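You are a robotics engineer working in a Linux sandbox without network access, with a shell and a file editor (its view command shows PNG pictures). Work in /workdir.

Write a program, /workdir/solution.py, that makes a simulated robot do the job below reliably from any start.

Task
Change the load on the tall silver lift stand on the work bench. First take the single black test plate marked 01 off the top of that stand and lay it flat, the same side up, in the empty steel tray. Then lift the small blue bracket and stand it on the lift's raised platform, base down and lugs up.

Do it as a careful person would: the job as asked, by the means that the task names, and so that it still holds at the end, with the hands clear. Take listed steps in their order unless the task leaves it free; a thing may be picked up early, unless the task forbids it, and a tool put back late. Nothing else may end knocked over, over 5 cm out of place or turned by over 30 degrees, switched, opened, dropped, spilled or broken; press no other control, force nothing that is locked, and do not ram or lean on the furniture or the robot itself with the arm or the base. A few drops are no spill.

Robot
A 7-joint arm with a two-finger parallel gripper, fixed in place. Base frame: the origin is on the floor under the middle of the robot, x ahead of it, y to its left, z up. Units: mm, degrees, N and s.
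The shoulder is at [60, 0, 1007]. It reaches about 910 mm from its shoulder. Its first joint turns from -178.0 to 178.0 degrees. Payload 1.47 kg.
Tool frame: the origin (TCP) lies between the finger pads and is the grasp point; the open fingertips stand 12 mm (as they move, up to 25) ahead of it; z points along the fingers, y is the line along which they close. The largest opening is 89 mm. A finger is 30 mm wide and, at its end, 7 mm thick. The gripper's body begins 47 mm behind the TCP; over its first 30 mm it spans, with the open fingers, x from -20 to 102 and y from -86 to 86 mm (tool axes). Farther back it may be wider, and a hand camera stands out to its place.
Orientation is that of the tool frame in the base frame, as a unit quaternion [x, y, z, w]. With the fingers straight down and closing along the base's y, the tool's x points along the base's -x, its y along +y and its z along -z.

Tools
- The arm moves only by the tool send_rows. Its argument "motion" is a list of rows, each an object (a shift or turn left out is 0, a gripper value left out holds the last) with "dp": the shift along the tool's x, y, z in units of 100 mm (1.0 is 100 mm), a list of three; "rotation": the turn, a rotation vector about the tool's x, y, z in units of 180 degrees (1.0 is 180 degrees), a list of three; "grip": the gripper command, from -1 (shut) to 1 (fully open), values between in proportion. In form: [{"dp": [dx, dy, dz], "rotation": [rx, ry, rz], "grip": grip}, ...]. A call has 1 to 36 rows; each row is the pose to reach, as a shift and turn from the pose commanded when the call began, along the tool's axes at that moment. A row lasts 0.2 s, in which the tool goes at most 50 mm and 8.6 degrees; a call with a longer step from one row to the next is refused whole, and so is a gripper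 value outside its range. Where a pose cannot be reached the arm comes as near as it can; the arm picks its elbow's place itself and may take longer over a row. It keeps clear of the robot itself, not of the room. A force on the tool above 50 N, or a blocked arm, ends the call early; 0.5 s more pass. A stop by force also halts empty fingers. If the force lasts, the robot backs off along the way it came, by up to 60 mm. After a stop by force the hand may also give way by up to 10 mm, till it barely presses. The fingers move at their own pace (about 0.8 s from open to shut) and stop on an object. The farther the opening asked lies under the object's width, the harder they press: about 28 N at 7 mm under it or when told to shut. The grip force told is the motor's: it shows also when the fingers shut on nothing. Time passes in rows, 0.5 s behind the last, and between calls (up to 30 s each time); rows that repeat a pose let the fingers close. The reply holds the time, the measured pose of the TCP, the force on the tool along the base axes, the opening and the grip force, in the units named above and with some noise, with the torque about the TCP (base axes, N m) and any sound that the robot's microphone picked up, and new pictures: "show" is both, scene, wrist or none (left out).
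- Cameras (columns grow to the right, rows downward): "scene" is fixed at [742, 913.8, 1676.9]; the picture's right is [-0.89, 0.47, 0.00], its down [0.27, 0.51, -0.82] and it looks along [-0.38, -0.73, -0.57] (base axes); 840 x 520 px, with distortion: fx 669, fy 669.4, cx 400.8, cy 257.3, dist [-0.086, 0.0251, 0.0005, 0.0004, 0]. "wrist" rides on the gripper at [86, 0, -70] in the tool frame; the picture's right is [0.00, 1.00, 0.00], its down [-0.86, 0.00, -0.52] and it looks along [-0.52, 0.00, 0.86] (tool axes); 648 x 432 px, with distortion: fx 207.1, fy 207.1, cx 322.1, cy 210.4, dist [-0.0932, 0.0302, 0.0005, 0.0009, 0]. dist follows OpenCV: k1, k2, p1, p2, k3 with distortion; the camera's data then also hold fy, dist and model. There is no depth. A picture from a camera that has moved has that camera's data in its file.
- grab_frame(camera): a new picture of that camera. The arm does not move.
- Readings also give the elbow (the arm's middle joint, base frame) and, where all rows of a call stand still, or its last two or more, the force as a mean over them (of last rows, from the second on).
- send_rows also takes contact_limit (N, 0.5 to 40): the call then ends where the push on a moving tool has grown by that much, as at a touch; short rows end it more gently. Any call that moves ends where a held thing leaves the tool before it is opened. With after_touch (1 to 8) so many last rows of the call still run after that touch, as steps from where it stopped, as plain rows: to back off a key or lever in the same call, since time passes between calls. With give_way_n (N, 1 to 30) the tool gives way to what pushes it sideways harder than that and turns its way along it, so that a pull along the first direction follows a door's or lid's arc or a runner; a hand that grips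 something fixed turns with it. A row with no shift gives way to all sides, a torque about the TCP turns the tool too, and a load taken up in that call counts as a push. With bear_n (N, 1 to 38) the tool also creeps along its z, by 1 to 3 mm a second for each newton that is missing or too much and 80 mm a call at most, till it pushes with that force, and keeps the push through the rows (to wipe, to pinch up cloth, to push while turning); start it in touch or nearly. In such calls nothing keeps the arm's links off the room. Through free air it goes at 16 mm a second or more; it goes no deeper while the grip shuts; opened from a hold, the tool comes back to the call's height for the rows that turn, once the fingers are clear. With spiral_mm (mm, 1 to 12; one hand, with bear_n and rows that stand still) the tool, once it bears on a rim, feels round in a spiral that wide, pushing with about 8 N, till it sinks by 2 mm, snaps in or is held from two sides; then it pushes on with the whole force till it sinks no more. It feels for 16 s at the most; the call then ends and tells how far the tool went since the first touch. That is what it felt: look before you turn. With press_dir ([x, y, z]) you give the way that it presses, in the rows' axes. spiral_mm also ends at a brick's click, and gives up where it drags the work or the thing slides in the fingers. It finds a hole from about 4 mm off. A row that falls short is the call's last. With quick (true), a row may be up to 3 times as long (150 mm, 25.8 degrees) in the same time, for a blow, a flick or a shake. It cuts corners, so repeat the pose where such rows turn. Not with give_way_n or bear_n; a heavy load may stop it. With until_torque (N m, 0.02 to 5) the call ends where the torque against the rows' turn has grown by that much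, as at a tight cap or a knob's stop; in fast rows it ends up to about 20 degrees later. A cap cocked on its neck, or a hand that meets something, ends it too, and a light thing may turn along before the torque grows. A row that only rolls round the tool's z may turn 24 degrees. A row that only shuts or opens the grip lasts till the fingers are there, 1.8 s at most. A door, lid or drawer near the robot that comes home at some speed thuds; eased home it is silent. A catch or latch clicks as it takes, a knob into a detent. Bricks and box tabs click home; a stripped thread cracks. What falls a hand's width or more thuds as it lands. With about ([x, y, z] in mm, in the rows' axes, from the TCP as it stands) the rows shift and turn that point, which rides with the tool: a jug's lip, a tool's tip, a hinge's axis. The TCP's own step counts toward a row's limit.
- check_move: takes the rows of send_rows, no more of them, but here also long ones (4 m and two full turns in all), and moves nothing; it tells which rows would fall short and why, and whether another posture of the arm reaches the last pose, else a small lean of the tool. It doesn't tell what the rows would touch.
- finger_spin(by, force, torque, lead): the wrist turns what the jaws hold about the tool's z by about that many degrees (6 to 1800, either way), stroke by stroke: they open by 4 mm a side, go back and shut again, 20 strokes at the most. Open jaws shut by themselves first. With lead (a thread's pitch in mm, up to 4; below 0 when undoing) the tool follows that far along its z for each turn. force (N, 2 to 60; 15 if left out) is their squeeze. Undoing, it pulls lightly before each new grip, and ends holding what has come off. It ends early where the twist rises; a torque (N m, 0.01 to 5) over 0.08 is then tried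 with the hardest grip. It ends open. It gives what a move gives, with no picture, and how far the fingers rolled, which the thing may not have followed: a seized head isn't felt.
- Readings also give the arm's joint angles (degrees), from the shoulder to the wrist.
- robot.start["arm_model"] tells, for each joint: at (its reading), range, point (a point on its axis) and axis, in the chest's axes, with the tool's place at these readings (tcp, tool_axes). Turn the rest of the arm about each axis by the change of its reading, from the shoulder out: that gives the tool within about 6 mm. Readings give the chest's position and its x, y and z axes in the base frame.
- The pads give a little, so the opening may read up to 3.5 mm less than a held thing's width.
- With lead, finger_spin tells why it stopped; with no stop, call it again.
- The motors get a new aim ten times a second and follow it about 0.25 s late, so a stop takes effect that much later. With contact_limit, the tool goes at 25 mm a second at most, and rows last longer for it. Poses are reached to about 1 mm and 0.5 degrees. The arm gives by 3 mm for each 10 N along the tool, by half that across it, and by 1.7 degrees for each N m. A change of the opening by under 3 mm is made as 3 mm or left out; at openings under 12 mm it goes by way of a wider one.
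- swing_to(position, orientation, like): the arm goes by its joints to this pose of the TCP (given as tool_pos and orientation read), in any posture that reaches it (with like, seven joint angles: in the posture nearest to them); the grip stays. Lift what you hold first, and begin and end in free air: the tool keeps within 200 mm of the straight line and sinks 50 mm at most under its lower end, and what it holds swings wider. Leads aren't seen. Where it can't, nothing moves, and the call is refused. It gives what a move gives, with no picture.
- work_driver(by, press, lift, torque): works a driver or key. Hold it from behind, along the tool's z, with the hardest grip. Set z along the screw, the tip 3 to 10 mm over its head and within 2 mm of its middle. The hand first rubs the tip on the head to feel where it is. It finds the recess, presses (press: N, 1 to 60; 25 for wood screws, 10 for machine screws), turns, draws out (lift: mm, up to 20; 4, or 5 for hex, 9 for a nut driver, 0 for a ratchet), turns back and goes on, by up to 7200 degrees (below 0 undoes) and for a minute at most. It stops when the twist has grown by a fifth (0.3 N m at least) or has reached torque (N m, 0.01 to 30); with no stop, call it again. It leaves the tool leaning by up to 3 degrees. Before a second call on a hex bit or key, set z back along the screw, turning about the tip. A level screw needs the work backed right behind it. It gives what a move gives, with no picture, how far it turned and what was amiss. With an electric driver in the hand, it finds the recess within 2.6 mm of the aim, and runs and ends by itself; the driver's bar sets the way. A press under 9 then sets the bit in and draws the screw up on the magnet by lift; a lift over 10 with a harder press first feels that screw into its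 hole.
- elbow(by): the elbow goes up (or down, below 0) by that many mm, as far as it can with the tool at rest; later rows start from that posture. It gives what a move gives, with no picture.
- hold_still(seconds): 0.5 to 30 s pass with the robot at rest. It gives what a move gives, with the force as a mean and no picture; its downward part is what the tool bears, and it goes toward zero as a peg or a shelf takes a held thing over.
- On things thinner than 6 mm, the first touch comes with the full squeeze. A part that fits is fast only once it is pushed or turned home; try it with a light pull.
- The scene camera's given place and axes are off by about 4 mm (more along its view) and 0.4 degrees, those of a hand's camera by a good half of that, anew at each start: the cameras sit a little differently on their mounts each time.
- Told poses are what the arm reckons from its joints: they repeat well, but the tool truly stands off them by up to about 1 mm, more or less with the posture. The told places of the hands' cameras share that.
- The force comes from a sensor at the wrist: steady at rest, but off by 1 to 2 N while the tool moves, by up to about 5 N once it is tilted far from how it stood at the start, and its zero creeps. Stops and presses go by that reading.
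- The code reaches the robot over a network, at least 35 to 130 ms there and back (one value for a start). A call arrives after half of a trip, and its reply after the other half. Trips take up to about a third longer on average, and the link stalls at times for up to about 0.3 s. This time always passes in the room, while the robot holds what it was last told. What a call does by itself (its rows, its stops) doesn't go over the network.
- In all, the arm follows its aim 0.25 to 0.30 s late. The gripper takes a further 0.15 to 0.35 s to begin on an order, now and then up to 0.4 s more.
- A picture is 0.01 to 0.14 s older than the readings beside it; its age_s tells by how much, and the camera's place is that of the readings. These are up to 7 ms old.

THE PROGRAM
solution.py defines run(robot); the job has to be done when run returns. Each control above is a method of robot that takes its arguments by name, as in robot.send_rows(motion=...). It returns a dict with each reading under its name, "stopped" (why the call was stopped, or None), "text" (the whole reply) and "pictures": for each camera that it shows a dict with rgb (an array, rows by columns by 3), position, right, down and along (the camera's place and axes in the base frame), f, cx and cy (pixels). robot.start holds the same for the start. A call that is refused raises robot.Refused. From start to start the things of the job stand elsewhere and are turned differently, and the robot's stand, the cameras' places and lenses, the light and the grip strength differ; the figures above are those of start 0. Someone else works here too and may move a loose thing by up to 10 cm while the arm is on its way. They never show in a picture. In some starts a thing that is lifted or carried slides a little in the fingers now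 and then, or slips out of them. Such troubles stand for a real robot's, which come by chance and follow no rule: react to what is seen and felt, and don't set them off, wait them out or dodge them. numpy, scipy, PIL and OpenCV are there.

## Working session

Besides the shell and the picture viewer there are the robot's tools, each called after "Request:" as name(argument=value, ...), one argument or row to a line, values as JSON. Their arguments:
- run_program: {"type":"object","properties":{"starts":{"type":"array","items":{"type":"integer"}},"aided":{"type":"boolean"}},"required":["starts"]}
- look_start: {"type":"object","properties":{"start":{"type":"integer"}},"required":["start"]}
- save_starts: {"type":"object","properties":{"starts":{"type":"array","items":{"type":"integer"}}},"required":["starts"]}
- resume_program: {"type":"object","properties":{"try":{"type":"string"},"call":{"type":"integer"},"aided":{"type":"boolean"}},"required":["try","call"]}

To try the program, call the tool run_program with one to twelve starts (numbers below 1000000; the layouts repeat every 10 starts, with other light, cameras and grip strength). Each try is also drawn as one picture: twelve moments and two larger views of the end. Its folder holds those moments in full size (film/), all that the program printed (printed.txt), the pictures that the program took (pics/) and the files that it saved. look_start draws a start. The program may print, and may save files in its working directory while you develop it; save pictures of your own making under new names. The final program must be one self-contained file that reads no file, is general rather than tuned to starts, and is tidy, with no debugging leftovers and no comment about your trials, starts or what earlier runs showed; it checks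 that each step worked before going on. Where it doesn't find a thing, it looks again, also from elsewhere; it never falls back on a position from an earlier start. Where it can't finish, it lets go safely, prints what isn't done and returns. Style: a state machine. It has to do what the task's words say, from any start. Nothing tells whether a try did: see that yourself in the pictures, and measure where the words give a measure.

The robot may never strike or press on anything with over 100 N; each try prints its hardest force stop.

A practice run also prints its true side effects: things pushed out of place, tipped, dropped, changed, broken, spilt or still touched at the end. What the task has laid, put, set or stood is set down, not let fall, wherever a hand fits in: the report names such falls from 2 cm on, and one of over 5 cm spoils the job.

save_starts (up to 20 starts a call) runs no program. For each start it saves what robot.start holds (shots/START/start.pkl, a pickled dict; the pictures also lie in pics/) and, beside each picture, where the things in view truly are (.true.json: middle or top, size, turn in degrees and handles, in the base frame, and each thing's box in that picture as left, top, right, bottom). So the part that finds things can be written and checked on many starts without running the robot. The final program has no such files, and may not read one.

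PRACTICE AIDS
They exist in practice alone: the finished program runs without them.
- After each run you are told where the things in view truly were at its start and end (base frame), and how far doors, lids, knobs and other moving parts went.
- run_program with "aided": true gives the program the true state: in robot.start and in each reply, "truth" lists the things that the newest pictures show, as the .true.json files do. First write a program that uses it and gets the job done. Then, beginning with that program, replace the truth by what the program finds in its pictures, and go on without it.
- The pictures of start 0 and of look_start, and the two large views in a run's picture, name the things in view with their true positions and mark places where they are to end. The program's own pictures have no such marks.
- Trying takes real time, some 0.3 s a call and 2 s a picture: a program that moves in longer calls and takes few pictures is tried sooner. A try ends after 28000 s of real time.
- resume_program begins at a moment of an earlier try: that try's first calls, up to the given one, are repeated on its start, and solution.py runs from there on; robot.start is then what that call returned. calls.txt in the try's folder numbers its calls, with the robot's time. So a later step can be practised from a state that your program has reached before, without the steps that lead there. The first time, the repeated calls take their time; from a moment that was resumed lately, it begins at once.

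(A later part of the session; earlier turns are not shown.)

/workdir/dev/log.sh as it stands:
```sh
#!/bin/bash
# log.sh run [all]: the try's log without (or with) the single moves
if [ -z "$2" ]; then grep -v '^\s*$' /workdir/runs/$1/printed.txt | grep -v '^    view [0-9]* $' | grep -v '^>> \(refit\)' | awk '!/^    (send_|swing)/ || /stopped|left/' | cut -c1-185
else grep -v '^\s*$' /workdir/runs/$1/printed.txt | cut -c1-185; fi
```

```bash
cd /workdir && dev/log.sh 010_start0; echo; dev/log.sh 010_start6 | sed -n '/>> inspect/,$p'
```

```text
>> survey
<< survey cpu 4.5 the test plate [ 601.7  519.3 1214.1] yaw 47.1 slope 0.0 TRUE [597.0, 514.0, 1216.0] -43.0 tilt 0 [1213.0, 1218.0]
   tray [332.3 365.  900. ] yaw 115.7 slope 0.0  TRUE [333.0, 363.0, 903.0] -64.0 tilt None None lift [ 601.7  519.3 1211.6] yaw 47.1 slope 0.0
>> pick
   PLAN pick az 47 tilt 50 width 80.0 at [0.5 0.  6.9] cost 1.74 J [42. -2.  0. 94.  6. 38. -8.]
      fit refit_load colour support 0.86 seen 1.00 moved [4.6 0.1]
<< refit_load cpu 0.1 the test plate [ 599.3  515.4 1214.1] yaw 47.0 slope 0.0 TRUE [597.0, 514.0, 1216.0] -43.0 tilt 0 [1213.0, 1218.0]
      fit refit_load colour support 0.97 seen 1.00 moved [3.6 0. ]
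<< refit_load cpu 0.1 the test plate [ 596.7  512.9 1214.1] yaw 47.0 slope 0.0 TRUE [597.0, 514.0, 1216.0] -43.0 tilt 0 [1213.0, 1218.0]
<< pick cpu 1.9 the test plate [ 596.7  512.9 1214.1] yaw 47.0 slope 0.0 TRUE [511.0, 423.0, 1258.0] -43.0 tilt 0 [1255.0, 1260.0]
>> place
   PLAN place final True [332.4 365.  924.9] az 116 tilt 50 cost 0.56 J [  35.  -14.   -4.  122.   52.   74. -101.]
      fit look colour support 0.87 seen 0.40 moved [1.2 1.5]
    view 005 held [331.4 364.4 946.6] yaw 115.8 slope 1.5 change [[1.3, 0.0, -0.3], [0.0, -1.5, -0.0]] TRUE [331.0, 366.0, 949.0] 26.0 tilt 0 [946.0, 952.0]
      fit refit_tray yellow support 1.00 seen 0.34 moved [4.3 0. ]
   tray [333.7 360.9 900. ] yaw 115.7 slope 0.0  TRUE [333.0, 363.0, 903.0] -64.0 tilt None None lift [ 596.7  512.9 1211.6] yaw 47.0 slope 0.0
    send_ n=18 t=46.4 p=[333.2, 361.5, 925.3] F=[-0.3, -0.1, 0.6] w=80.0 J=[58, -2, -23, 136, 61, 56, -122] L=99.9 stopped in row 12: the force on the tool changed b
    send_ n=12 t=48.9 p=[333.7, 361.6, 925.2] F=[-0.3, 0.2, 0.7] w=80.0 J=[57, -2, -23, 136, 61, 56, -122] L=99.9 stopped in row 6: the force on the tool changed by
<< place cpu 0.4 the test plate [333.7 360.9 905.5] yaw 115.7 slope 0.0 TRUE [334.0, 361.0, 906.0] 26.0 tilt 0 [904.0, 909.0]
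>> check
      fit check colour support 1.00 seen 1.00 moved [0.7 0.1]
      fit refit_tray yellow support 1.00 seen 0.50 moved [0.7 0. ]
   tray [333.3 361.5 900. ] yaw 115.7 slope 0.0  TRUE [333.0, 363.0, 903.0] -64.0 tilt None None lift [ 596.7  512.9 1211.6] yaw 47.0 slope 0.0
<< check cpu 0.2 the test plate [333.6 360.2 905.5] yaw 115.7 slope 0.0 TRUE [334.0, 361.0, 906.0] 26.0 tilt 0 [904.0, 909.0]
>> inspect
      match_bracket 0.86 [533.1  87.7 900. ] yaw -11.2 slope 0.0
<< inspect cpu 1.2 the blue bracket [533.1  87.7 900. ] yaw -11.2 slope 0.0 TRUE [533.0, 88.0, 919.0] 169.0 tilt 0 [900.0, 938.0]
>> pick
   PLAN pick az -11 tilt 50 width 28 at [-8.1  0.  30.4] cost 2.17 J [ 25. -29.  -8. 140. -51.  32.  63.]
      fit refit_load yellow support 0.96 seen 1.00 moved [0.3 0.2]
<< refit_load cpu 0.1 the blue bracket [532.8  87.7 900. ] yaw -11.1 slope 0.0 TRUE [533.0, 88.0, 919.0] 169.0 tilt 0 [900.0, 938.0]
<< pick cpu 1.5 the blue bracket [532.8  87.7 900. ] yaw -11.1 slope 0.0 TRUE [532.0, 89.0, 985.0] 169.0 tilt 0 [966.0, 1004.0]
>> place
   PLAN place final True [ 592.2  507.5 1242.2] az 47 tilt 50 cost 0.48 J [31. -4. 11. 93.  7. 41. -9.]
      fit look yellow support 1.00 seen 0.38 moved [0.5 1.2]
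    view 010 held [ 509.7  420.4 1254.5] yaw 46.9 slope 1.5 change [[1.0, 0.0, 0.4], [0.0, -1.2, 0.0]] TRUE [510.0, 421.0, 1274.0] -133.0 tilt 0 [1255.0, 1294.0]
      fit refit_platform colour support 1.00 seen 1.00 moved [1.7 2. ]
   tray [333.3 361.5 900. ] yaw 115.7 slope 0.0  TRUE [333.0, 363.0, 903.0] -64.0 tilt None None lift [ 597.5  513.8 1212.8] yaw 45.0 slope 0.0
    send_ n=17 t=95.2 p=[593.3, 509.1, 1243.7] F=[0.1, -0.3, 0.4] w=27.9 J=[32, 24, 17, 64, -9, 44, 2] L=99.9 stopped in row 12: the force on the tool changed b
    send_ n=11 t=97.8 p=[593.1, 508.6, 1243.6] F=[0.0, -0.4, 0.4] w=27.9 J=[32, 24, 17, 64, -9, 44, 2] L=99.8 stopped in row 6: the force on the tool changed by
<< place cpu 0.3 the blue bracket [ 597.5  513.8 1212.8] yaw 45.0 slope 0.0 TRUE [598.0, 514.0, 1232.0] -135.0 tilt 0 [1213.0, 1251.0]
>> check
      fit check yellow support 0.72 seen 1.00 moved [0.7 1.3]
<< check cpu 0.2 the blue bracket [ 597.8  513.2 1213.1] yaw 46.3 slope 0.0 TRUE [598.0, 514.0, 1232.0] -135.0 tilt 0 [1213.0, 1251.0]
>> review
      fit refit_tray yellow support 1.00 seen 1.00 moved [4.1 0. ]
   tray [332.2 365.4 900. ] yaw 115.7 slope 0.0  TRUE [333.0, 363.0, 903.0] -64.0 tilt None None lift [ 597.5  513.8 1212.8] yaw 45.0 slope 0.0
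      fit review colour support 0.99 seen 1.00 moved [3.1 0. ]
      fit review yellow support 0.66 seen 0.48 moved [10.1  3.3]
<< review cpu 0.4 the blue bracket [ 597.8  513.2 1213.1] yaw 46.3 slope 0.0 TRUE [598.0, 514.0, 1232.0] -135.0 tilt 0 [1213.0, 1251.0]
>> inspect
      match_bracket 0.77 [ 598.8  514.1 1212.8] yaw 45.5 slope 0.0
<< inspect cpu 1.4 the blue bracket [ 598.8  514.1 1212.8] yaw 45.5 slope 0.0 TRUE [598.0, 514.0, 1232.0] -135.0 tilt 0 [1213.0, 1251.0]
 END {'SURVEY': 1, 'INSPECT': 2, 'PICK': 2, 'PLACE': 2, 'CHECK': 2, 'REVIEW': 1} todo []                                                                                                 

>> inspect
      fit refit_tray yellow support 0.88 seen 1.00 moved [0.5 0.1]
   tray [174.6 377.1 900. ] yaw 136.8 slope 0.0  TRUE [175.0, 377.0, 903.0] 137.0 tilt None None lift [ 525.5  442.5 1213.3] yaw 46.9 slope 0.0
      match_bracket 0.83 [244.8 233.5 900. ] yaw 40.2 slope 0.0
<< inspect cpu 1.5 the blue bracket [244.8 233.5 900. ] yaw 40.2 slope 0.0 TRUE [245.0, 234.0, 919.0] -140.0 tilt 0 [900.0, 938.0]
>> pick
   PLAN pick az 40 tilt 35 width 28 at [-4.5  0.  31.9] cost 2.85 J [  91.  -36.  -11.  128.  148.  -63. -131.]
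      fit refit_load yellow support 0.00 seen 1.00 moved [0.8 6. ]
<< refit_load cpu 0.2 the blue bracket [244.8 233.5 900. ] yaw 40.2 slope 0.0 TRUE [224.0, 174.0, 919.0] -155.0 tilt 0 [900.0, 938.0]
<< pick cpu 1.5 the blue bracket [244.8 233.5 900. ] yaw 40.2 slope 0.0 TRUE [224.0, 174.0, 919.0] -155.0 tilt 0 [900.0, 938.0]
PICK: the blue bracket is not where it was
>> inspect
      fit refit_tray yellow support 0.76 seen 1.00 moved [0.4 0.1]
   tray [174.8 377.4 900. ] yaw 136.7 slope 0.0  TRUE [175.0, 377.0, 903.0] 137.0 tilt None None lift [ 525.5  442.5 1213.3] yaw 46.9 slope 0.0
      match_bracket 0.76 [223.1 173.2 900. ] yaw 25.4 slope 0.0
<< inspect cpu 1.9 the blue bracket [223.1 173.2 900. ] yaw 25.4 slope 0.0 TRUE [224.0, 174.0, 919.0] -155.0 tilt 0 [900.0, 938.0]
>> inspect
      fit refit_tray yellow support 0.76 seen 0.48 moved [0.4 0.2]
   tray [174.8 377.4 900. ] yaw 136.7 slope 0.0  TRUE [175.0, 377.0, 903.0] 137.0 tilt None None lift [ 525.5  442.5 1213.3] yaw 46.9 slope 0.0
      match_bracket 0.85 [223.6 172.7 900. ] yaw 26.2 slope 0.0
<< inspect cpu 1.8 the blue bracket [223.6 172.7 900. ] yaw 26.2 slope 0.0 TRUE [224.0, 174.0, 919.0] -155.0 tilt 0 [900.0, 938.0]
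>> pick
   PLAN pick az -154 tilt 35 width 28 at [ 4.5 -0.  31.9] cost 2.32 J [ 122.  -45.  -56.  111.   -9.  120. -126.]
      fit refit_load yellow support 0.96 seen 1.00 moved [2.  0.9]
<< refit_load cpu 0.1 the blue bracket [225.4 173.6 900. ] yaw 25.3 slope 0.0 TRUE [224.0, 174.0, 919.0] -155.0 tilt 0 [900.0, 938.0]
<< pick cpu 0.7 the blue bracket [225.4 173.6 900. ] yaw 25.3 slope 0.0 TRUE [225.0, 173.0, 984.0] -154.0 tilt 0 [965.0, 1003.0]
>> place
   PLAN place final True [ 522.9  439.3 1245.6] az 47 tilt 35 cost 0.80 J [ 41. -12.   0.  91.   3.  66.  -6.]
      fit look yellow support 1.00 seen 0.44 moved [0.4 3.1]
    view 015 held [ 441.6  350.2 1255.3] yaw -132.9 slope 3.0 change [[-2.0, 0.0, -0.8], [-0.0, 3.1, -0.0]] TRUE [442.0, 351.0, 1274.0] 47.0 tilt 0 [1255.0, 1293.0]
      fit refit_platform colour support 0.98 seen 1.00 moved [0.8 1.9]
   tray [174.8 377.4 900. ] yaw 136.7 slope 0.0  TRUE [175.0, 377.0, 903.0] 137.0 tilt None None lift [ 525.7  442.8 1214. ] yaw 45.0 slope 0.0
    send_ n=18 t=128.6 p=[521.3, 437.9, 1246.6] F=[-0.3, -0.1, -0.2] w=28.1 J=[57, 7, -15, 78, 4, 56, -3] L=99.9 stopped in row 11: the force on the tool changed b
    send_ n=12 t=131.0 p=[521.4, 438.0, 1246.5] F=[0.0, -0.1, -0.2] w=28.1 J=[57, 7, -15, 78, 4, 56, -3] L=99.8 stopped in row 5: the force on the tool changed by
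<< place cpu 0.3 the blue bracket [ 525.7  442.8 1214. ] yaw -135.0 slope 0.0 TRUE [525.0, 442.0, 1232.0] 45.0 tilt 0 [1213.0, 1251.0]
>> check
      fit check yellow support 0.79 seen 1.00 moved [3.  0.9]
<< check cpu 0.2 the blue bracket [ 524.5  441.1 1211.8] yaw -134.1 slope 0.0 TRUE [525.0, 442.0, 1232.0] 45.0 tilt 0 [1213.0, 1251.0]
>> review
      fit refit_tray yellow support 0.87 seen 0.88 moved [2.6 0. ]
   tray [172.7 378.9 900. ] yaw 136.7 slope 0.0  TRUE [175.0, 377.0, 903.0] 137.0 tilt None None lift [ 525.7  442.8 1214. ] yaw 45.0 slope 0.0
      fit review colour support 1.00 seen 1.00 moved [1.8 0.2]
      fit review yellow support 0.61 seen 1.00 moved [0.3 0.1]
<< review cpu 0.3 the blue bracket [ 524.5  441.1 1211.8] yaw -134.1 slope 0.0 TRUE [525.0, 442.0, 1232.0] 45.0 tilt 0 [1213.0, 1251.0]
 END {'SURVEY': 1, 'INSPECT': 3, 'PICK': 3, 'PLACE': 2, 'CHECK': 2, 'REVIEW': 1} todo []                                                                                                 
```

Request:
run_program(
  starts=[1,2,7,8,9],
  aided=true,
)

```text
start 1: the program ran to its end; ended at 160 s after 143 calls; force stops 0; side effects: none; picture: runs/011_start1/film.png
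truly, at the start (base frame, mm): black test plate middle [561.0, 408.0, 1216.0], turned -43.0 degrees; parts tray top [214.0, 302.0, 903.0], turned 30.0 degrees; small blue bracket middle [332.0, 133.0, 919.0], turned 26.0 degrees; lift platen top top [561.0, 408.0, 1213.0], turned -45.0 degrees; lift platen middle [561.0, 408.0, 1181.0], slid to 100.0 (shut 0.0, open 100.0)
truly, at the end (base frame, mm): black test plate middle [214.0, 302.0, 906.0], turned 30.0 degrees; parts tray top [214.0, 302.0, 903.0], turned 30.0 degrees; small blue bracket middle [488.0, 81.0, 919.0], turned 28.0 degrees; lift platen top top [561.0, 408.0, 1213.0], turned -45.0 degrees; hex key middle [588.0, 136.0, 902.0], turned -42.0 degrees; spanner middle [482.0, 256.0, 904.0], turned -48.0 degrees; air vent button middle [639.0, 303.0, 938.0], slid to -0.0 (shut 0.0, open 3.0); air start button middle [611.0, 331.0, 938.0], slid to -0.0 (shut 0.0, open 3.0); lift platen middle [561.0, 408.0, 1181.0], slid to 99.9 (shut 0.0, open 100.0); steel parts tray middle [214.0, 302.0, 911.0], turned 30.0 degrees
truly, parts that move: lift platen slides from 0 (shut) to 100 (open) mm: 100 at the start, 99.9 to 100 on the way, 99.9 at the end; air start button slides from 0 (shut) to 3 (open) mm: -0 at the start, -0 to -0 on the way, -0 at the end; air vent button slides from 0 (shut) to 3 (open) mm: -0 at the start, -0 to -0 on the way, -0 at the end; lift lever turns from -25 (shut) to 25 (open) degrees: 25 at the start, 25 to 25 on the way, 25 at the end

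start 2: the program ran to its end; ended at 456 s after 294 calls; force stops 0; side effects: none; picture: runs/011_start2/film.png
truly, at the start (base frame, mm): black test plate middle [526.0, 443.0, 1216.0], turned -43.0 degrees; parts tray top [327.0, 314.0, 903.0], turned 141.0 degrees; small blue bracket middle [407.0, 91.0, 919.0], turned 141.0 degrees; lift platen top top [526.0, 443.0, 1213.0], turned -45.0 degrees
truly, at the end (base frame, mm): black test plate middle [305.0, 335.0, 906.0], turned 50.0 degrees; parts tray top [328.0, 315.0, 903.0], turned 140.0 degrees; small blue bracket middle [526.0, 443.0, 1232.0], turned -135.0 degrees; lift platen top top [526.0, 443.0, 1213.0], turned -45.0 degrees; lift platen middle [526.0, 443.0, 1180.0], slid to 99.2 (shut 0.0, open 100.0); air start button middle [575.0, 367.0, 938.0], slid to -0.0 (shut 0.0, open 3.0); air vent button middle [604.0, 338.0, 938.0], slid to -0.0 (shut 0.0, open 3.0); steel parts tray middle [328.0, 315.0, 911.0], turned 140.0 degrees; spacer block middle [410.0, 559.0, 912.0], turned -57.0 degrees; spanner middle [521.0, 217.0, 904.0], turned -48.0 degrees; spacer block middle [378.0, 619.0, 912.0], turned -37.0 degrees
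truly, parts that move: lift platen slides from 0 (shut) to 100 (open) mm: 100 at the start, 99.2 to 100 on the way, 99.2 at the end; air start button slides from 0 (shut) to 3 (open) mm: -0 at the start, -0 to -0 on the way, -0 at the end; air vent button slides from 0 (shut) to 3 (open) mm: -0 at the start, -0 to -0 on the way, -0 at the end; lift lever turns from -25 (shut) to 25 (open) degrees: 25 at the start, 25 to 25 on the way, 25 at the end; pusher slides from 0 (shut) to 112 (open) mm: 0 at the start, 0 to 0 on the way, 0 at the end; clamp jaw slides from 0 (shut) to 58 (open) mm: 0 at the start, 0 to 0 on the way, 0 at the end

start 7: the program ran to its end; ended at 380 s after 248 calls; force stops 0; side effects: none; picture: runs/011_start7/film.png
truly, at the start (base frame, mm): black test plate middle [491.0, 478.0, 1216.0], turned -43.0 degrees; parts tray top [290.0, 266.0, 903.0], turned 53.0 degrees; small blue bracket middle [472.0, -52.0, 919.0], turned -61.0 degrees; lift platen top top [491.0, 478.0, 1213.0], turned -45.0 degrees
truly, at the end (base frame, mm): black test plate middle [289.0, 265.0, 906.0], turned -37.0 degrees; parts tray top [290.0, 266.0, 903.0], turned 53.0 degrees; small blue bracket middle [491.0, 478.0, 1231.0], turned 45.0 degrees; lift platen top top [491.0, 478.0, 1213.0], turned -45.0 degrees; lift platen middle [491.0, 478.0, 1180.0], slid to 99.0 (shut 0.0, open 100.0); air start button middle [540.0, 402.0, 938.0], slid to -0.0 (shut 0.0, open 3.0); air vent button middle [568.0, 374.0, 938.0], slid to -0.0 (shut 0.0, open 3.0); spacer block middle [404.0, 564.0, 912.0], turned -57.0 degrees; steel parts tray middle [290.0, 266.0, 911.0], turned 53.0 degrees; spacer block middle [372.0, 625.0, 912.0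], turned -37.0 degrees; spanner middle [515.0, 223.0, 904.0], turned -48.0 degrees
truly, parts that move: lift platen slides from 0 (shut) to 100 (open) mm: 100 at the start, 99 to 100 on the way, 99 at the end; air start button slides from 0 (shut) to 3 (open) mm: -0 at the start, -0 to -0 on the way, -0 at the end; air vent button slides from 0 (shut) to 3 (open) mm: -0 at the start, -0 to -0 on the way, -0 at the end; lift lever turns from -25 (shut) to 25 (open) degrees: 25 at the start, 25 to 25 on the way, 25 at the end; pusher slides from 0 (shut) to 112 (open) mm: 0 at the start, 0 to 0 on the way, 0 at the end; stacker lever turns from -25 (shut) to 25 (open) degrees: -25 at the start, -25 to -25 on the way, -25 at the end; clamp lever turns from -25 (shut) to 25 (open) degrees: -25 at the start, -25 to -25 on the way, -25 at the end; pusher lever turns from -25 (shut) to 25 (open) degrees: -25 at the start, -25 to -25 on the way, -25 at the end

start 8: the program ran to its end; ended at 131 s after 76 calls; force stops 0; side effects: none; picture: runs/011_start8/film.png
truly, at the start (base frame, mm): black test plate middle [597.0, 514.0, 1216.0], turned -43.0 degrees; parts tray top [204.0, 421.0, 903.0], turned 170.0 degrees; small blue bracket middle [321.0, 270.0, 919.0], turned -34.0 degrees; lift platen top top [597.0, 514.0, 1213.0], turned -45.0 degrees
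truly, at the end (base frame, mm): black test plate middle [206.0, 421.0, 906.0], turned 80.0 degrees; parts tray top [204.0, 421.0, 903.0], turned 170.0 degrees; small blue bracket middle [598.0, 514.0, 1232.0], turned 45.0 degrees; lift platen top top [597.0, 514.0, 1213.0], turned -45.0 degrees; lift platen middle [597.0, 514.0, 1181.0], slid to 99.7 (shut 0.0, open 100.0); air start button middle [646.0, 437.0, 938.0], slid to -0.0 (shut 0.0, open 3.0); air vent button middle [674.0, 409.0, 938.0], slid to -0.0 (shut 0.0, open 3.0); spanner middle [460.0, 361.0, 904.0], turned -48.0 degrees; hex key middle [566.0, 241.0, 902.0], turned -42.0 degrees
truly, parts that move: lift platen slides from 0 (shut) to 100 (open) mm: 100 at the start, 99.7 to 100 on the way, 99.7 at the end; air start button slides from 0 (shut) to 3 (open) mm: -0 at the start, -0 to -0 on the way, -0 at the end; air vent button slides from 0 (shut) to 3 (open) mm: -0 at the start, -0 to -0 on the way, -0 at the end; lift lever turns from -25 (shut) to 25 (open) degrees: 25 at the start, 25 to 25 on the way, 25 at the end; pusher slides from 0 (shut) to 112 (open) mm: 0 at the start, 0 to 0 on the way, 0 at the end

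start 9: the program ran to its end; ended at 148 s after 92 calls; force stops 0; side effects: none; picture: runs/011_start9/film.png
truly, at the start (base frame, mm): black test plate middle [561.0, 408.0, 1216.0], turned -43.0 degrees; parts tray top [312.0, 359.0, 903.0], turned -125.0 degrees; small blue bracket middle [354.0, 35.0, 919.0], turned -57.0 degrees; lift platen top top [561.0, 408.0, 1213.0], turned -45.0 degrees
truly, at the end (base frame, mm): black test plate middle [312.0, 359.0, 906.0], turned -35.0 degrees; parts tray top [312.0, 359.0, 903.0], turned -125.0 degrees; small blue bracket middle [562.0, 407.0, 1232.0], turned 45.0 degrees; lift platen top top [561.0, 408.0, 1213.0], turned -45.0 degrees; lift platen middle [561.0, 408.0, 1181.0], slid to 99.7 (shut 0.0, open 100.0); air start button middle [611.0, 331.0, 938.0], slid to -0.0 (shut 0.0, open 3.0); air vent button middle [639.0, 303.0, 938.0], slid to -0.0 (shut 0.0, open 3.0); spanner middle [518.0, 220.0, 904.0], turned -48.0 degrees; steel parts tray middle [312.0, 359.0, 911.0], turned -125.0 degrees; spacer block middle [407.0, 562.0, 912.0], turned -57.0 degrees
truly, parts that move: lift platen slides from 0 (shut) to 100 (open) mm: 100 at the start, 99.7 to 100 on the way, 99.7 at the end; air start button slides from 0 (shut) to 3 (open) mm: -0 at the start, -0 to -0 on the way, -0 at the end; air vent button slides from 0 (shut) to 3 (open) mm: -0 at the start, -0 to -0 on the way, -0 at the end; lift lever turns from -25 (shut) to 25 (open) degrees: 25 at the start, 25 to 25 on the way, 25 at the end; pusher slides from 0 (shut) to 112 (open) mm: 0 at the start, 0 to 0 on the way, 0 at the end
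```

```bash
cd /workdir && dev/log.sh 011_start1 | grep -v "^   tray" | awk 'NR<=62' ; echo ...; dev/log.sh 011_start1 | tail -8
```

```text
>> survey
<< survey cpu 4.3 the test plate [ 561.4  408.9 1215.1] yaw 47.1 slope 0.0 TRUE [561.0, 408.0, 1216.0] -43.0 tilt 0 [1213.0, 1218.0]
>> pick
   PLAN pick az 47 tilt 30 width 80.0 at [-2.7  0.   6.3] cost 1.35 J [ 34.  -8.   0.  88.   7.  71. -13.]
      fit refit_load colour support 0.97 seen 1.00 moved [1.  0.3]
<< refit_load cpu 0.2 the test plate [ 560.9  408.  1215.1] yaw 46.8 slope 0.0 TRUE [561.0, 408.0, 1216.0] -43.0 tilt 0 [1213.0, 1218.0]
      fit refit_load colour support 0.99 seen 1.00 moved [0.7 0.4]
<< refit_load cpu 0.2 the test plate [ 560.8  407.5 1215.6] yaw 47.2 slope 0.0 TRUE [561.0, 408.0, 1216.0] -43.0 tilt 0 [1213.0, 1218.0]
<< pick cpu 2.2 the test plate [ 560.8  407.5 1215.6] yaw 47.2 slope 0.0 TRUE [477.0, 316.0, 1256.0] -43.0 tilt 3 [1251.0, 1261.0]
>> place
   PLAN place final True [215.2 300.9 924.4] az 120 tilt 30 cost 0.49 J [ 47. -37.  -3. 134.  28.  76. -80.]
      fit look colour support 0.84 seen 0.70 moved [0.7 1.9]
    view 005 held [213.9 303.7 948.4] yaw 120.0 slope 2.1 change [[-0.7, 0.0, 0.5], [-0.0, 1.9, 0.0]] TRUE [214.0, 304.0, 946.0] 30.0 tilt 2 [942.0, 951.0]
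      fit refit_tray yellow support 1.00 seen 0.58 moved [1.7 0.2]
    send_ n=18 t=45.1 p=[215.8, 299.0, 925.5] F=[0.1, -0.5, 0.4] w=79.9 J=[36, -30, 9, 157, 46, 54, -103] L=99.9 stopped in row 11: the force on the tool changed b
    send_ n=13 t=47.6 p=[215.8, 299.3, 925.4] F=[-0.2, -0.8, 0.8] w=79.9 J=[36, -30, 9, 157, 46, 54, -103] L=99.9 stopped in row 6: the force on the tool changed by
<< place cpu 0.3 the test plate [214.4 301.7 905.5] yaw 120.0 slope 0.0 TRUE [214.0, 302.0, 906.0] 30.0 tilt 0 [904.0, 909.0]
>> check
      fit check colour support 1.00 seen 1.00 moved [0.8 0.4]
      fit refit_tray yellow support 1.00 seen 0.77 moved [0.6 0. ]
<< check cpu 0.2 the test plate [214.  302.4 905.5] yaw 120.4 slope 0.0 TRUE [214.0, 302.0, 906.0] 30.0 tilt 0 [904.0, 909.0]
>> inspect
      match_bracket 0.95 [331.7 133.2 900. ] yaw 26.6 slope 0.0
<< inspect cpu 1.3 the blue bracket [331.7 133.2 900. ] yaw 26.6 slope 0.0 TRUE [332.0, 133.0, 919.0] 26.0 tilt 0 [900.0, 938.0]
>> pick
   PLAN pick az 27 tilt 40 width 28 at [-5.7  0.  31.6] cost 2.94 J [  72.  -45.  -16.  133.  144.  -59. -139.]
      fit refit_load yellow support 0.96 seen 1.00 moved [0.1 0. ]
<< refit_load cpu 0.1 the blue bracket [331.6 133.2 900. ] yaw 26.6 slope 0.0 TRUE [332.0, 133.0, 919.0] 26.0 tilt 0 [900.0, 938.0]
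<< pick cpu 1.4 the blue bracket [331.6 133.2 900. ] yaw 26.6 slope 0.0 TRUE [344.0, 74.0, 919.0] 28.0 tilt 0 [900.0, 938.0]
PICK: the fingers did not close on the blue bracket
>> inspect
      match_bracket 0.83 [343.3  73.3 900. ] yaw 28.6 slope 0.0
<< inspect cpu 1.3 the blue bracket [343.3  73.3 900. ] yaw 28.6 slope 0.0 TRUE [344.0, 74.0, 919.0] 28.0 tilt 0 [900.0, 938.0]
>> inspect
      match_bracket 0.82 [343.3  74.1 900. ] yaw 27.7 slope 0.0
<< inspect cpu 1.3 the blue bracket [343.3  74.1 900. ] yaw 27.7 slope 0.0 TRUE [344.0, 74.0, 919.0] 28.0 tilt 0 [900.0, 938.0]
>> pick
   PLAN pick az -152 tilt 40 width 28 at [ 5.7 -0.  31.6] cost 3.16 J [-84. -43.  74.  96.  12. 126. 131.]
      fit refit_load yellow support 0.95 seen 1.00 moved [1.4 0.1]
<< refit_load cpu 0.1 the blue bracket [344.3  75.  900. ] yaw 27.9 slope 0.0 TRUE [344.0, 74.0, 919.0] 28.0 tilt 0 [900.0, 938.0]
<< pick cpu 1.4 the blue bracket [344.3  75.  900. ] yaw 27.9 slope 0.0 TRUE [345.0, 74.0, 983.0] 28.0 tilt 0 [963.0, 1002.0]
>> place
   PLAN place final True [ 557.3  403.4 1245.8] az 47 tilt 40 cost 0.78 J [ 34. -15.  -0.  97.  10.  59. -16.]
<< place cpu 0.3 the blue bracket [344.3  75.  900. ] yaw 27.9 slope 0.0 TRUE [344.0, 74.0, 1088.0] 28.0 tilt 0 [1069.0, 1107.0]
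PLACE: there is no clear way there
>> place
   PLAN place final True [ 557.3  403.4 1245.8] az 47 tilt 40 cost 2.77 J [ 34. -15.  -0.  97.  10.  59. -16.]
<< place cpu 0.3 the blue bracket [344.3  75.  900. ] yaw 27.9 slope 0.0 TRUE [344.0, 74.0, 1088.0] 28.0 tilt 0 [1069.0, 1107.0]
PLACE: there is no clear way there
>> place
   PLAN place final True [ 557.3  403.4 1245.8] az 47 tilt 40 cost 4.77 J [ 34. -15.  -0.  97.  10.  59. -16.]
<< place cpu 0.3 the blue bracket [344.3  75.  900. ] yaw 27.9 slope 0.0 TRUE [344.0, 74.0, 1088.0] 28.0 tilt 0 [1069.0, 1107.0]
PLACE: there is no clear way there
>> place
   PLAN place final True [ 557.3  403.4 1245.8] az 47 tilt 40 cost 6.77 J [ 34. -15.  -0.  97.  10.  59. -16.]
<< place cpu 0.3 the blue bracket [344.3  75.  900. ] yaw 27.9 slope 0.0 TRUE [344.0, 74.0, 1088.0] 28.0 tilt 0 [1069.0, 1107.0]
PLACE: there is no clear way there
>> place
   PLAN place final True [ 557.3  403.4 1245.8] az 47 tilt 40 cost 8.77 J [ 34. -15.  -0.  97.  10.  59. -16.]
<< place cpu 0.3 the blue bracket [344.3  75.  900. ] yaw 27.9 slope 0.0 TRUE [344.0, 74.0, 1088.0] 28.0 tilt 0 [1069.0, 1107.0]
PLACE: there is no clear way there
>> place
...
PLACE: there is no clear way there
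>> give_up
    send_ n=31 t=146.8 p=[491.8, 83.9, 972.0] F=[-0.2, 0.8, -1.3] w=28.0 J=[-118, -56, 100, 78, 27, 118, 133] L=99.9 stopped in row 22: the force on the tool changed b
    send_ n=31 t=154.6 p=[492.7, 83.6, 932.2] F=[-0.4, 0.7, -0.8] w=28.0 J=[-117, -60, 101, 82, 30, 114, 133] L=99.9 stopped in row 11: the force on the tool changed b
    send_ n=32 t=156.7 p=[492.7, 83.7, 932.1] F=[-0.1, 1.0, 0.0] w=28.0 J=[-117, -60, 101, 82, 30, 114, 133] L=99.9 stopped in row 4: the force on the tool changed by
Not done: stand the blue bracket on the lift's platform. Last trouble: there is no clear way there
<< give_up cpu 0.2 the blue bracket [344.3  75.  900. ] yaw 27.9 slope 0.0 TRUE [488.0, 81.0, 919.0] 28.0 tilt 0 [900.0, 938.0]
 END {'SURVEY': 1, 'INSPECT': 3, 'PICK': 3, 'PLACE': 31, 'CHECK': 1} todo ['the blue bracket']                                                                                           
```

```bash
cd /workdir && dev/log.sh 011_start2 | grep -v "^   tray\|refit_tray\|<< refit\|^>> \|stopped in row" | cut -c1-175 | head -120
```

```text
<< survey cpu 4.5 the test plate [ 526.4  443.9 1215.9] yaw 46.7 slope 0.0 TRUE [526.0, 443.0, 1216.0] -43.0 tilt 0 [1213.0, 1218.0]
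   PLAN pick az 47 tilt 30 width 80.0 at [-2.7  0.   6.3] cost 1.29 J [42. -9.  0. 90.  3. 70. -5.]
      fit refit_load colour support 0.91 seen 1.00 moved [1.2 0.3]
      fit refit_load colour support 1.00 seen 1.00 moved [0.8 0.2]
<< pick cpu 2.1 the test plate [ 525.8  442.8 1215.9] yaw 46.6 slope 0.0 TRUE [527.0, 444.0, 1216.0] -45.0 tilt 0 [1213.0, 1218.0]
PICK: the test plate left the fingers
<< inspect cpu 1.5 the test plate [ 527.2  444.3 1216.7] yaw 45.4 slope 3.8 TRUE [527.0, 444.0, 1216.0] -45.0 tilt 0 [1213.0, 1218.0]
   PLAN pick az 45 tilt 31 width 80.0 at [-2.   0.   6.7] cost 1.51 J [ 42. -10.   0.  91.   2.  68.  -4.]
      fit refit_load colour support 0.88 seen 1.00 moved [1.  0.4]
      fit refit_load colour support 0.95 seen 1.00 moved [2.9 0.3]
<< pick cpu 1.8 the test plate [ 527.2  444.1 1214.1] yaw 45.3 slope 3.8 TRUE [463.0, 391.0, 902.0] -43.0 tilt 180 [900.0, 905.0]
PICK: the test plate left the fingers
<< inspect cpu 1.3 the test plate [ 527.2  444.1 1214.1] yaw 45.3 slope 3.8 TRUE [463.0, 391.0, 902.0] -43.0 tilt 180 [900.0, 905.0]
INSPECT: the test plate is not there
      fit recognise colour support 0.99 seen 1.00 moved [0.4 0. ]
<< inspect cpu 1.7 the test plate [462.5 390.3 902.5] yaw 46.4 slope 180.0 TRUE [463.0, 391.0, 902.0] -43.0 tilt 180 [900.0, 905.0]
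   PLAN pick az 46 tilt 55 width 80.0 at [ -2.7  -0.  -19. ] cost 5.88 J [ 26. -13.  21. 135.  38.   3. -33.]
      fit refit_load colour support 0.96 seen 1.00 moved [0.3 0.1]
<< pick cpu 1.4 the test plate [462.4 390.5 902.5] yaw 46.5 slope 180.0 TRUE [464.0, 389.0, 902.0] -43.0 tilt 180 [900.0, 905.0]
PICK: the test plate left the fingers
      fit recognise colour support 0.98 seen 1.00 moved [0.5 0.1]
<< inspect cpu 2.1 the test plate [463.2 388.9 902.5] yaw 46.5 slope 180.0 TRUE [464.0, 389.0, 902.0] -43.0 tilt 180 [900.0, 905.0]
   PLAN pick az 46 tilt 55 width 80.0 at [ -2.7  -0.  -19. ] cost 5.89 J [ 27. -13.  21. 135.  39.   3. -34.]
      fit refit_load colour support 0.97 seen 1.00 moved [0.4 0.1]
<< pick cpu 1.6 the test plate [463.1 389.4 902.5] yaw 46.4 slope 180.0 TRUE [464.0, 390.0, 967.0] -43.0 tilt 180 [964.0, 969.0]
   PLAN place final False [132.7 447.9 943.1] az 123 tilt -35 cost 1.91 J [ 93.  22.  -2.  64. -21. 122. -39.]
<< place cpu 0.3 the test plate [463.1 389.4 902.5] yaw 46.4 slope 180.0 TRUE [464.0, 390.0, 967.0] -43.0 tilt 180 [964.0, 969.0]
PLACE: there is no clear way up
   PLAN place final False [124.8 435.3 943.1] az 168 tilt -35 cost 1.93 J [ 98.  -2.   2.  99. -33.  95. -69.]
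<< place cpu 0.3 the test plate [463.1 389.4 902.5] yaw 46.4 slope 180.0 TRUE [464.0, 390.0, 967.0] -43.0 tilt 180 [964.0, 969.0]
PLACE: there is no clear way up
   PLAN place final False [128.1 420.8 943.1] az -147 tilt -35 cost 1.99 J [  93.  -26.    2.  127.  -33.   64. -109.]
<< place cpu 0.3 the test plate [463.1 389.4 902.5] yaw 46.4 slope 180.0 TRUE [464.0, 390.0, 967.0] -43.0 tilt 180 [964.0, 969.0]
PLACE: there is no clear way up
   PLAN place final False [159.9 443.3 943.1] az 33 tilt -35 cost 2.00 J [ 67.  23.  -2.  64.  21. 123.  38.]
<< place cpu 0.2 the test plate [463.1 389.4 902.5] yaw 46.4 slope 180.0 TRUE [464.0, 390.0, 967.0] -43.0 tilt 180 [964.0, 969.0]
PLACE: there is no clear way up
   PLAN place final False [176.1 499.7 943.1] az 164 tilt -35 cost 2.24 J [ 92.  12.   1.  82. -34.  96. -72.]
      fit look colour support 0.78 seen 0.82 moved [4.  5.5]
    view 017 held [195.8 495.2 970.2] yaw -147.3 slope 90.2 change [[-0.0, 0.0, -0.0], [0.0, 0.0, 0.0]] TRUE [198.0, 494.0, 968.0] 75.0 tilt 90 [928.0, 1008.0]
<< place cpu 0.4 the test plate [195. 495. 940.] yaw -15.3 slope 90.0 TRUE [194.0, 494.0, 945.0] 75.0 tilt 82 [900.0, 989.0]
      fit check colour support 0.35 seen 1.00 moved [8.8 5.7]
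<< check cpu 0.1 the test plate [195. 495. 940.] yaw -15.3 slope 90.0 TRUE [142.0, 511.0, 902.0] 70.0 tilt 0 [900.0, 905.0]
CHECK: the test plate does not lie as it was put
      fit recognise colour support 1.00 seen 1.00 moved [0.4 0.2]
<< inspect cpu 1.4 the test plate [141.7 511.4 902.5] yaw 69.4 slope 0.0 TRUE [142.0, 511.0, 902.0] 70.0 tilt 0 [900.0, 905.0]
      fit recognise colour support 1.00 seen 1.00 moved [0.2 0. ]
<< inspect cpu 1.3 the test plate [141.5 510.7 902.5] yaw 69.5 slope 0.0 TRUE [142.0, 511.0, 902.0] 70.0 tilt 0 [900.0, 905.0]
   PLAN pick az 69 tilt 0 width 80.0 at [ 0.   0.  13.3] cost 3.95 J [80.  8.  1. 87. -0. 85. 12.]
      fit refit_load colour support 1.00 seen 1.00 moved [0.5 0. ]
<< pick cpu 0.8 the test plate [142.  511.  902.5] yaw 69.4 slope 0.0 TRUE [147.0, 509.0, 902.0] 70.0 tilt 0 [900.0, 905.0]
PICK: the test plate left the fingers
      fit recognise colour support 1.00 seen 1.00 moved [0.2 0. ]
<< inspect cpu 1.2 the test plate [146.6 508.8 902.5] yaw 70.2 slope 0.0 TRUE [147.0, 509.0, 902.0] 70.0 tilt 0 [900.0, 905.0]
   PLAN pick az 70 tilt 0 width 80.0 at [ 0.   0.  13.3] cost 3.97 J [79.  8.  1. 87. -0. 85. 10.]
      fit refit_load colour support 1.00 seen 1.00 moved [0.5 0.1]
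<< pick cpu 0.8 the test plate [146.9 509.2 902.5] yaw 70.1 slope 0.0 TRUE [147.0, 509.0, 967.0] 71.0 tilt 0 [964.0, 970.0]
   PLAN place final True [324.4 313.3 919.5] az 51 tilt 0 cost 0.30 J [ 43. -13.   6. 110.   1.  83.  -2.]
<< place cpu 0.2 the test plate [146.9 509.2 902.5] yaw 70.1 slope 0.0 TRUE [306.0, 330.0, 906.0] 54.0 tilt 0 [904.0, 909.0]
PLACE: the test plate left the fingers
      fit recognise colour support 0.98 seen 1.00 moved [0.1 0. ]
<< inspect cpu 1.3 the test plate [305.6 330.5 905.5] yaw 53.5 slope 0.0 TRUE [306.0, 330.0, 906.0] 54.0 tilt 0 [904.0, 909.0]
   PLAN pick az 54 tilt 0 width 80.0 at [ 0.   0.  13.3] cost 3.90 J [ 47. -13.   5. 110.   1.  83.  -1.]
      fit refit_load colour support 0.91 seen 1.00 moved [0.2 0. ]
<< pick cpu 0.9 the test plate [305.7 330.2 905.5] yaw 53.5 slope 0.0 TRUE [305.0, 330.0, 969.0] 54.0 tilt 0 [966.0, 971.0]
   PLAN place final True [325.8 315.5 920.7] az 141 tilt 0 cost 0.41 J [ 56. -13.  -5. 109.  -1.  84. -90.]
<< place cpu 0.2 the test plate [305.7 330.2 905.5] yaw 53.5 slope 0.0 TRUE [311.0, 326.0, 906.0] 87.0 tilt 0 [904.0, 909.0]
PLACE: the test plate left the fingers
      fit recognise colour support 0.99 seen 1.00 moved [0.1 0. ]
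<< inspect cpu 1.4 the test plate [310.7 325.8 905.5] yaw -2.7 slope 0.0 TRUE [311.0, 326.0, 906.0] 87.0 tilt 0 [904.0, 909.0]
   PLAN pick az 87 tilt 0 width 80.0 at [ 0.   0.  13.3] cost 3.94 J [ 46. -13.   5. 110.   1.  83. -36.]
      fit refit_load colour support 1.00 seen 1.00 moved [0.9 0.1]
<< pick cpu 0.8 the test plate [310.6 324.9 905.5] yaw -2.6 slope 0.0 TRUE [310.0, 324.0, 968.0] 87.0 tilt 0 [966.0, 971.0]
   PLAN place final True [326.2 314.7 920.6] az 51 tilt -0 cost 0.24 J [ 44. -12.   5. 109.   1.  84.  -2.]
      fit look colour support 1.00 seen 0.77 moved [0.5 0.3]
    view 033 held [325.5 314.4 935.6] yaw -39.4 slope 0.4 change [[0.4, 0.0, 0.4], [0.0, -0.3, 0.0]] TRUE [326.0, 315.0, 936.0] 51.0 tilt 0 [933.0, 939.0]
<< place cpu 0.6 the test plate [310.6 324.9 905.5] yaw -2.6 slope 0.0 TRUE [326.0, 315.0, 936.0] 51.0 tilt 0 [933.0, 939.0]
      fit look colour support 1.00 seen 0.77 moved [0.1 0.1]
    view 034 held [325.3 313.9 972.1] yaw -39.9 slope 0.5 change [[-0.1, -0.0, -0.1], [0.0, 0.1, 0.0]] TRUE [326.0, 314.0, 973.0] 50.0 tilt 0 [970.0, 975.0]
<< find_tray cpu 0.1 the test plate [310.6 324.9 905.5] yaw -2.6 slope 0.0 TRUE [326.0, 314.0, 973.0] 50.0 tilt 0 [970.0, 975.0]
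   PLAN place final True [326.  312.7 920.3] az 50 tilt -0 cost 0.27 J [ 43. -13.   5. 109.   1.  84.  -2.]
<< place cpu 0.1 the test plate [310.6 324.9 905.5] yaw -2.6 slope 0.0 TRUE [324.0, 314.0, 906.0] 52.0 tilt 0 [904.0, 909.0]
PLACE: the test plate left the fingers
      fit recognise colour support 1.00 seen 1.00 moved [0.1 0.1]
<< inspect cpu 1.4 the test plate [323.5 314.4 905.5] yaw 51.9 slope 0.0 TRUE [324.0, 314.0, 906.0] 52.0 tilt 0 [904.0, 909.0]
   PLAN pick az 52 tilt 0 width 80.0 at [ 0.   0.  13.3] cost 3.93 J [ 44. -13.   6. 110.   1.  83.  -3.]
      fit refit_load colour support 1.00 seen 1.00 moved [0.3 0. ]
<< pick cpu 1.0 the test plate [323.5 314.1 905.5] yaw 51.9 slope 0.0 TRUE [325.0, 313.0, 906.0] 53.0 tilt 0 [904.0, 909.0]
PICK: the test plate left the fingers
      fit recognise colour support 1.00 seen 1.00 moved [0.1 0. ]
<< inspect cpu 1.3 the test plate [324.1 313.1 905.5] yaw 52.5 slope 0.0 TRUE [325.0, 313.0, 906.0] 53.0 tilt 0 [904.0, 909.0]
   PLAN pick az 52 tilt 0 width 80.0 at [ 0.   0.  13.3] cost 3.93 J [ 43. -13.   6. 110.   1.  83.  -4.]
      fit refit_load colour support 1.00 seen 1.00 moved [0.2 0. ]
<< pick cpu 0.9 the test plate [324.3 313.  905.5] yaw 52.5 slope 0.0 TRUE [323.0, 313.0, 906.0] 51.0 tilt 0 [904.0, 909.0]
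PICK: the test plate left the fingers
      fit recognise colour support 0.99 seen 1.00 moved [0.1 0. ]
<< inspect cpu 1.3 the test plate [322.7 313.2 905.5] yaw 50.8 slope 0.0 TRUE [323.0, 313.0, 906.0] 51.0 tilt 0 [904.0, 909.0]
   PLAN pick az 51 tilt 0 width 80.0 at [ 0.   0.  13.3] cost 3.93 J [ 44. -13.   6. 110.   1.  83.  -2.]
      fit refit_load colour support 1.00 seen 1.00 moved [0.3 0.1]
<< pick cpu 0.9 the test plate [322.9 313.  905.5] yaw 50.7 slope 0.0 TRUE [323.0, 314.0, 969.0] 51.0 tilt 0 [966.0, 972.0]
   PLAN place final True [350.  294.8 920.4] az 50 tilt 0 cost 0.75 J [ 39. -12.   5. 109.   1.  83.  -6.]
<< place cpu 0.1 the test plate [322.9 313.  905.5] yaw 50.7 slope 0.0 TRUE [339.0, 305.0, 906.0] 50.0 tilt 0 [904.0, 909.0]
PLACE: the test plate left the fingers
      fit recognise colour support 1.00 seen 1.00 moved [0. 0.]
<< inspect cpu 1.3 the test plate [338.2 304.8 905.5] yaw 49.4 slope 0.0 TRUE [339.0, 305.0, 906.0] 50.0 tilt 0 [904.0, 909.0]
   PLAN pick az 49 tilt 0 width 80.0 at [ 0.   0.  13.3] cost 3.93 J [ 41. -13.   5. 109.   1.  83.  -3.]
      fit refit_load colour support 1.00 seen 1.00 moved [0.3 0.1]
<< pick cpu 0.9 the test plate [338.3 304.5 905.5] yaw 49.6 slope 0.0 TRUE [338.0, 304.0, 969.0] 50.0 tilt 0 [966.0, 971.0]
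   PLAN place final True [304.5 334.7 920.9] az 50 tilt -0 cost 0.79 J [ 48. -12.   5. 109.   1.  84.   2.]
      fit look colour support 1.00 seen 0.77 moved [0.6 0.5]
    view 047 held [304.1 333.9 936.4] yaw 50.1 slope 0.3 change [[-0.1, -0.0, 0.6], [-0.0, -0.5, -0.0]] TRUE [304.0, 334.0, 937.0] 50.0 tilt 0 [934.0, 940.0]
<< place cpu 0.5 the test plate [304.2 334.1 905.5] yaw 50.4 slope 0.0 TRUE [305.0, 335.0, 906.0] 50.0 tilt 0 [904.0, 909.0]
      fit check colour support 1.00 seen 1.00 moved [1.  0.1]
<< check cpu 0.2 the test plate [304.3 335.1 905.5] yaw 50.3 slope 0.0 TRUE [305.0, 335.0, 906.0] 50.0 tilt 0 [904.0, 909.0]
      match_bracket 0.86 [407.2  91.1 900. ] yaw 140.9 slope 0.0
<< inspect cpu 1.3 the blue bracket [407.2  91.1 900. ] yaw 140.9 slope 0.0 TRUE [407.0, 91.0, 919.0] 141.0 tilt 0 [900.0, 938.0]
   PLAN pick az -39 tilt 35 width 28 at [ 4.5 -0.  31.9] cost 2.02 J [ 32. -36.   3. 134. -33.  73.  81.]
      fit refit_load yellow support 0.97 seen 1.00 moved [0.6 0.1]
<< pick cpu 1.2 the blue bracket [407.8  91.1 900. ] yaw 140.9 slope 0.0 TRUE [408.0, 92.0, 985.0] 141.0 tilt 0 [965.0, 1004.0]
   PLAN place final True [ 523.   439.1 1245.4] az 47 tilt 35 cost 0.42 J [ 41. -12.   0.  91.   3.  67.  -5.]
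```

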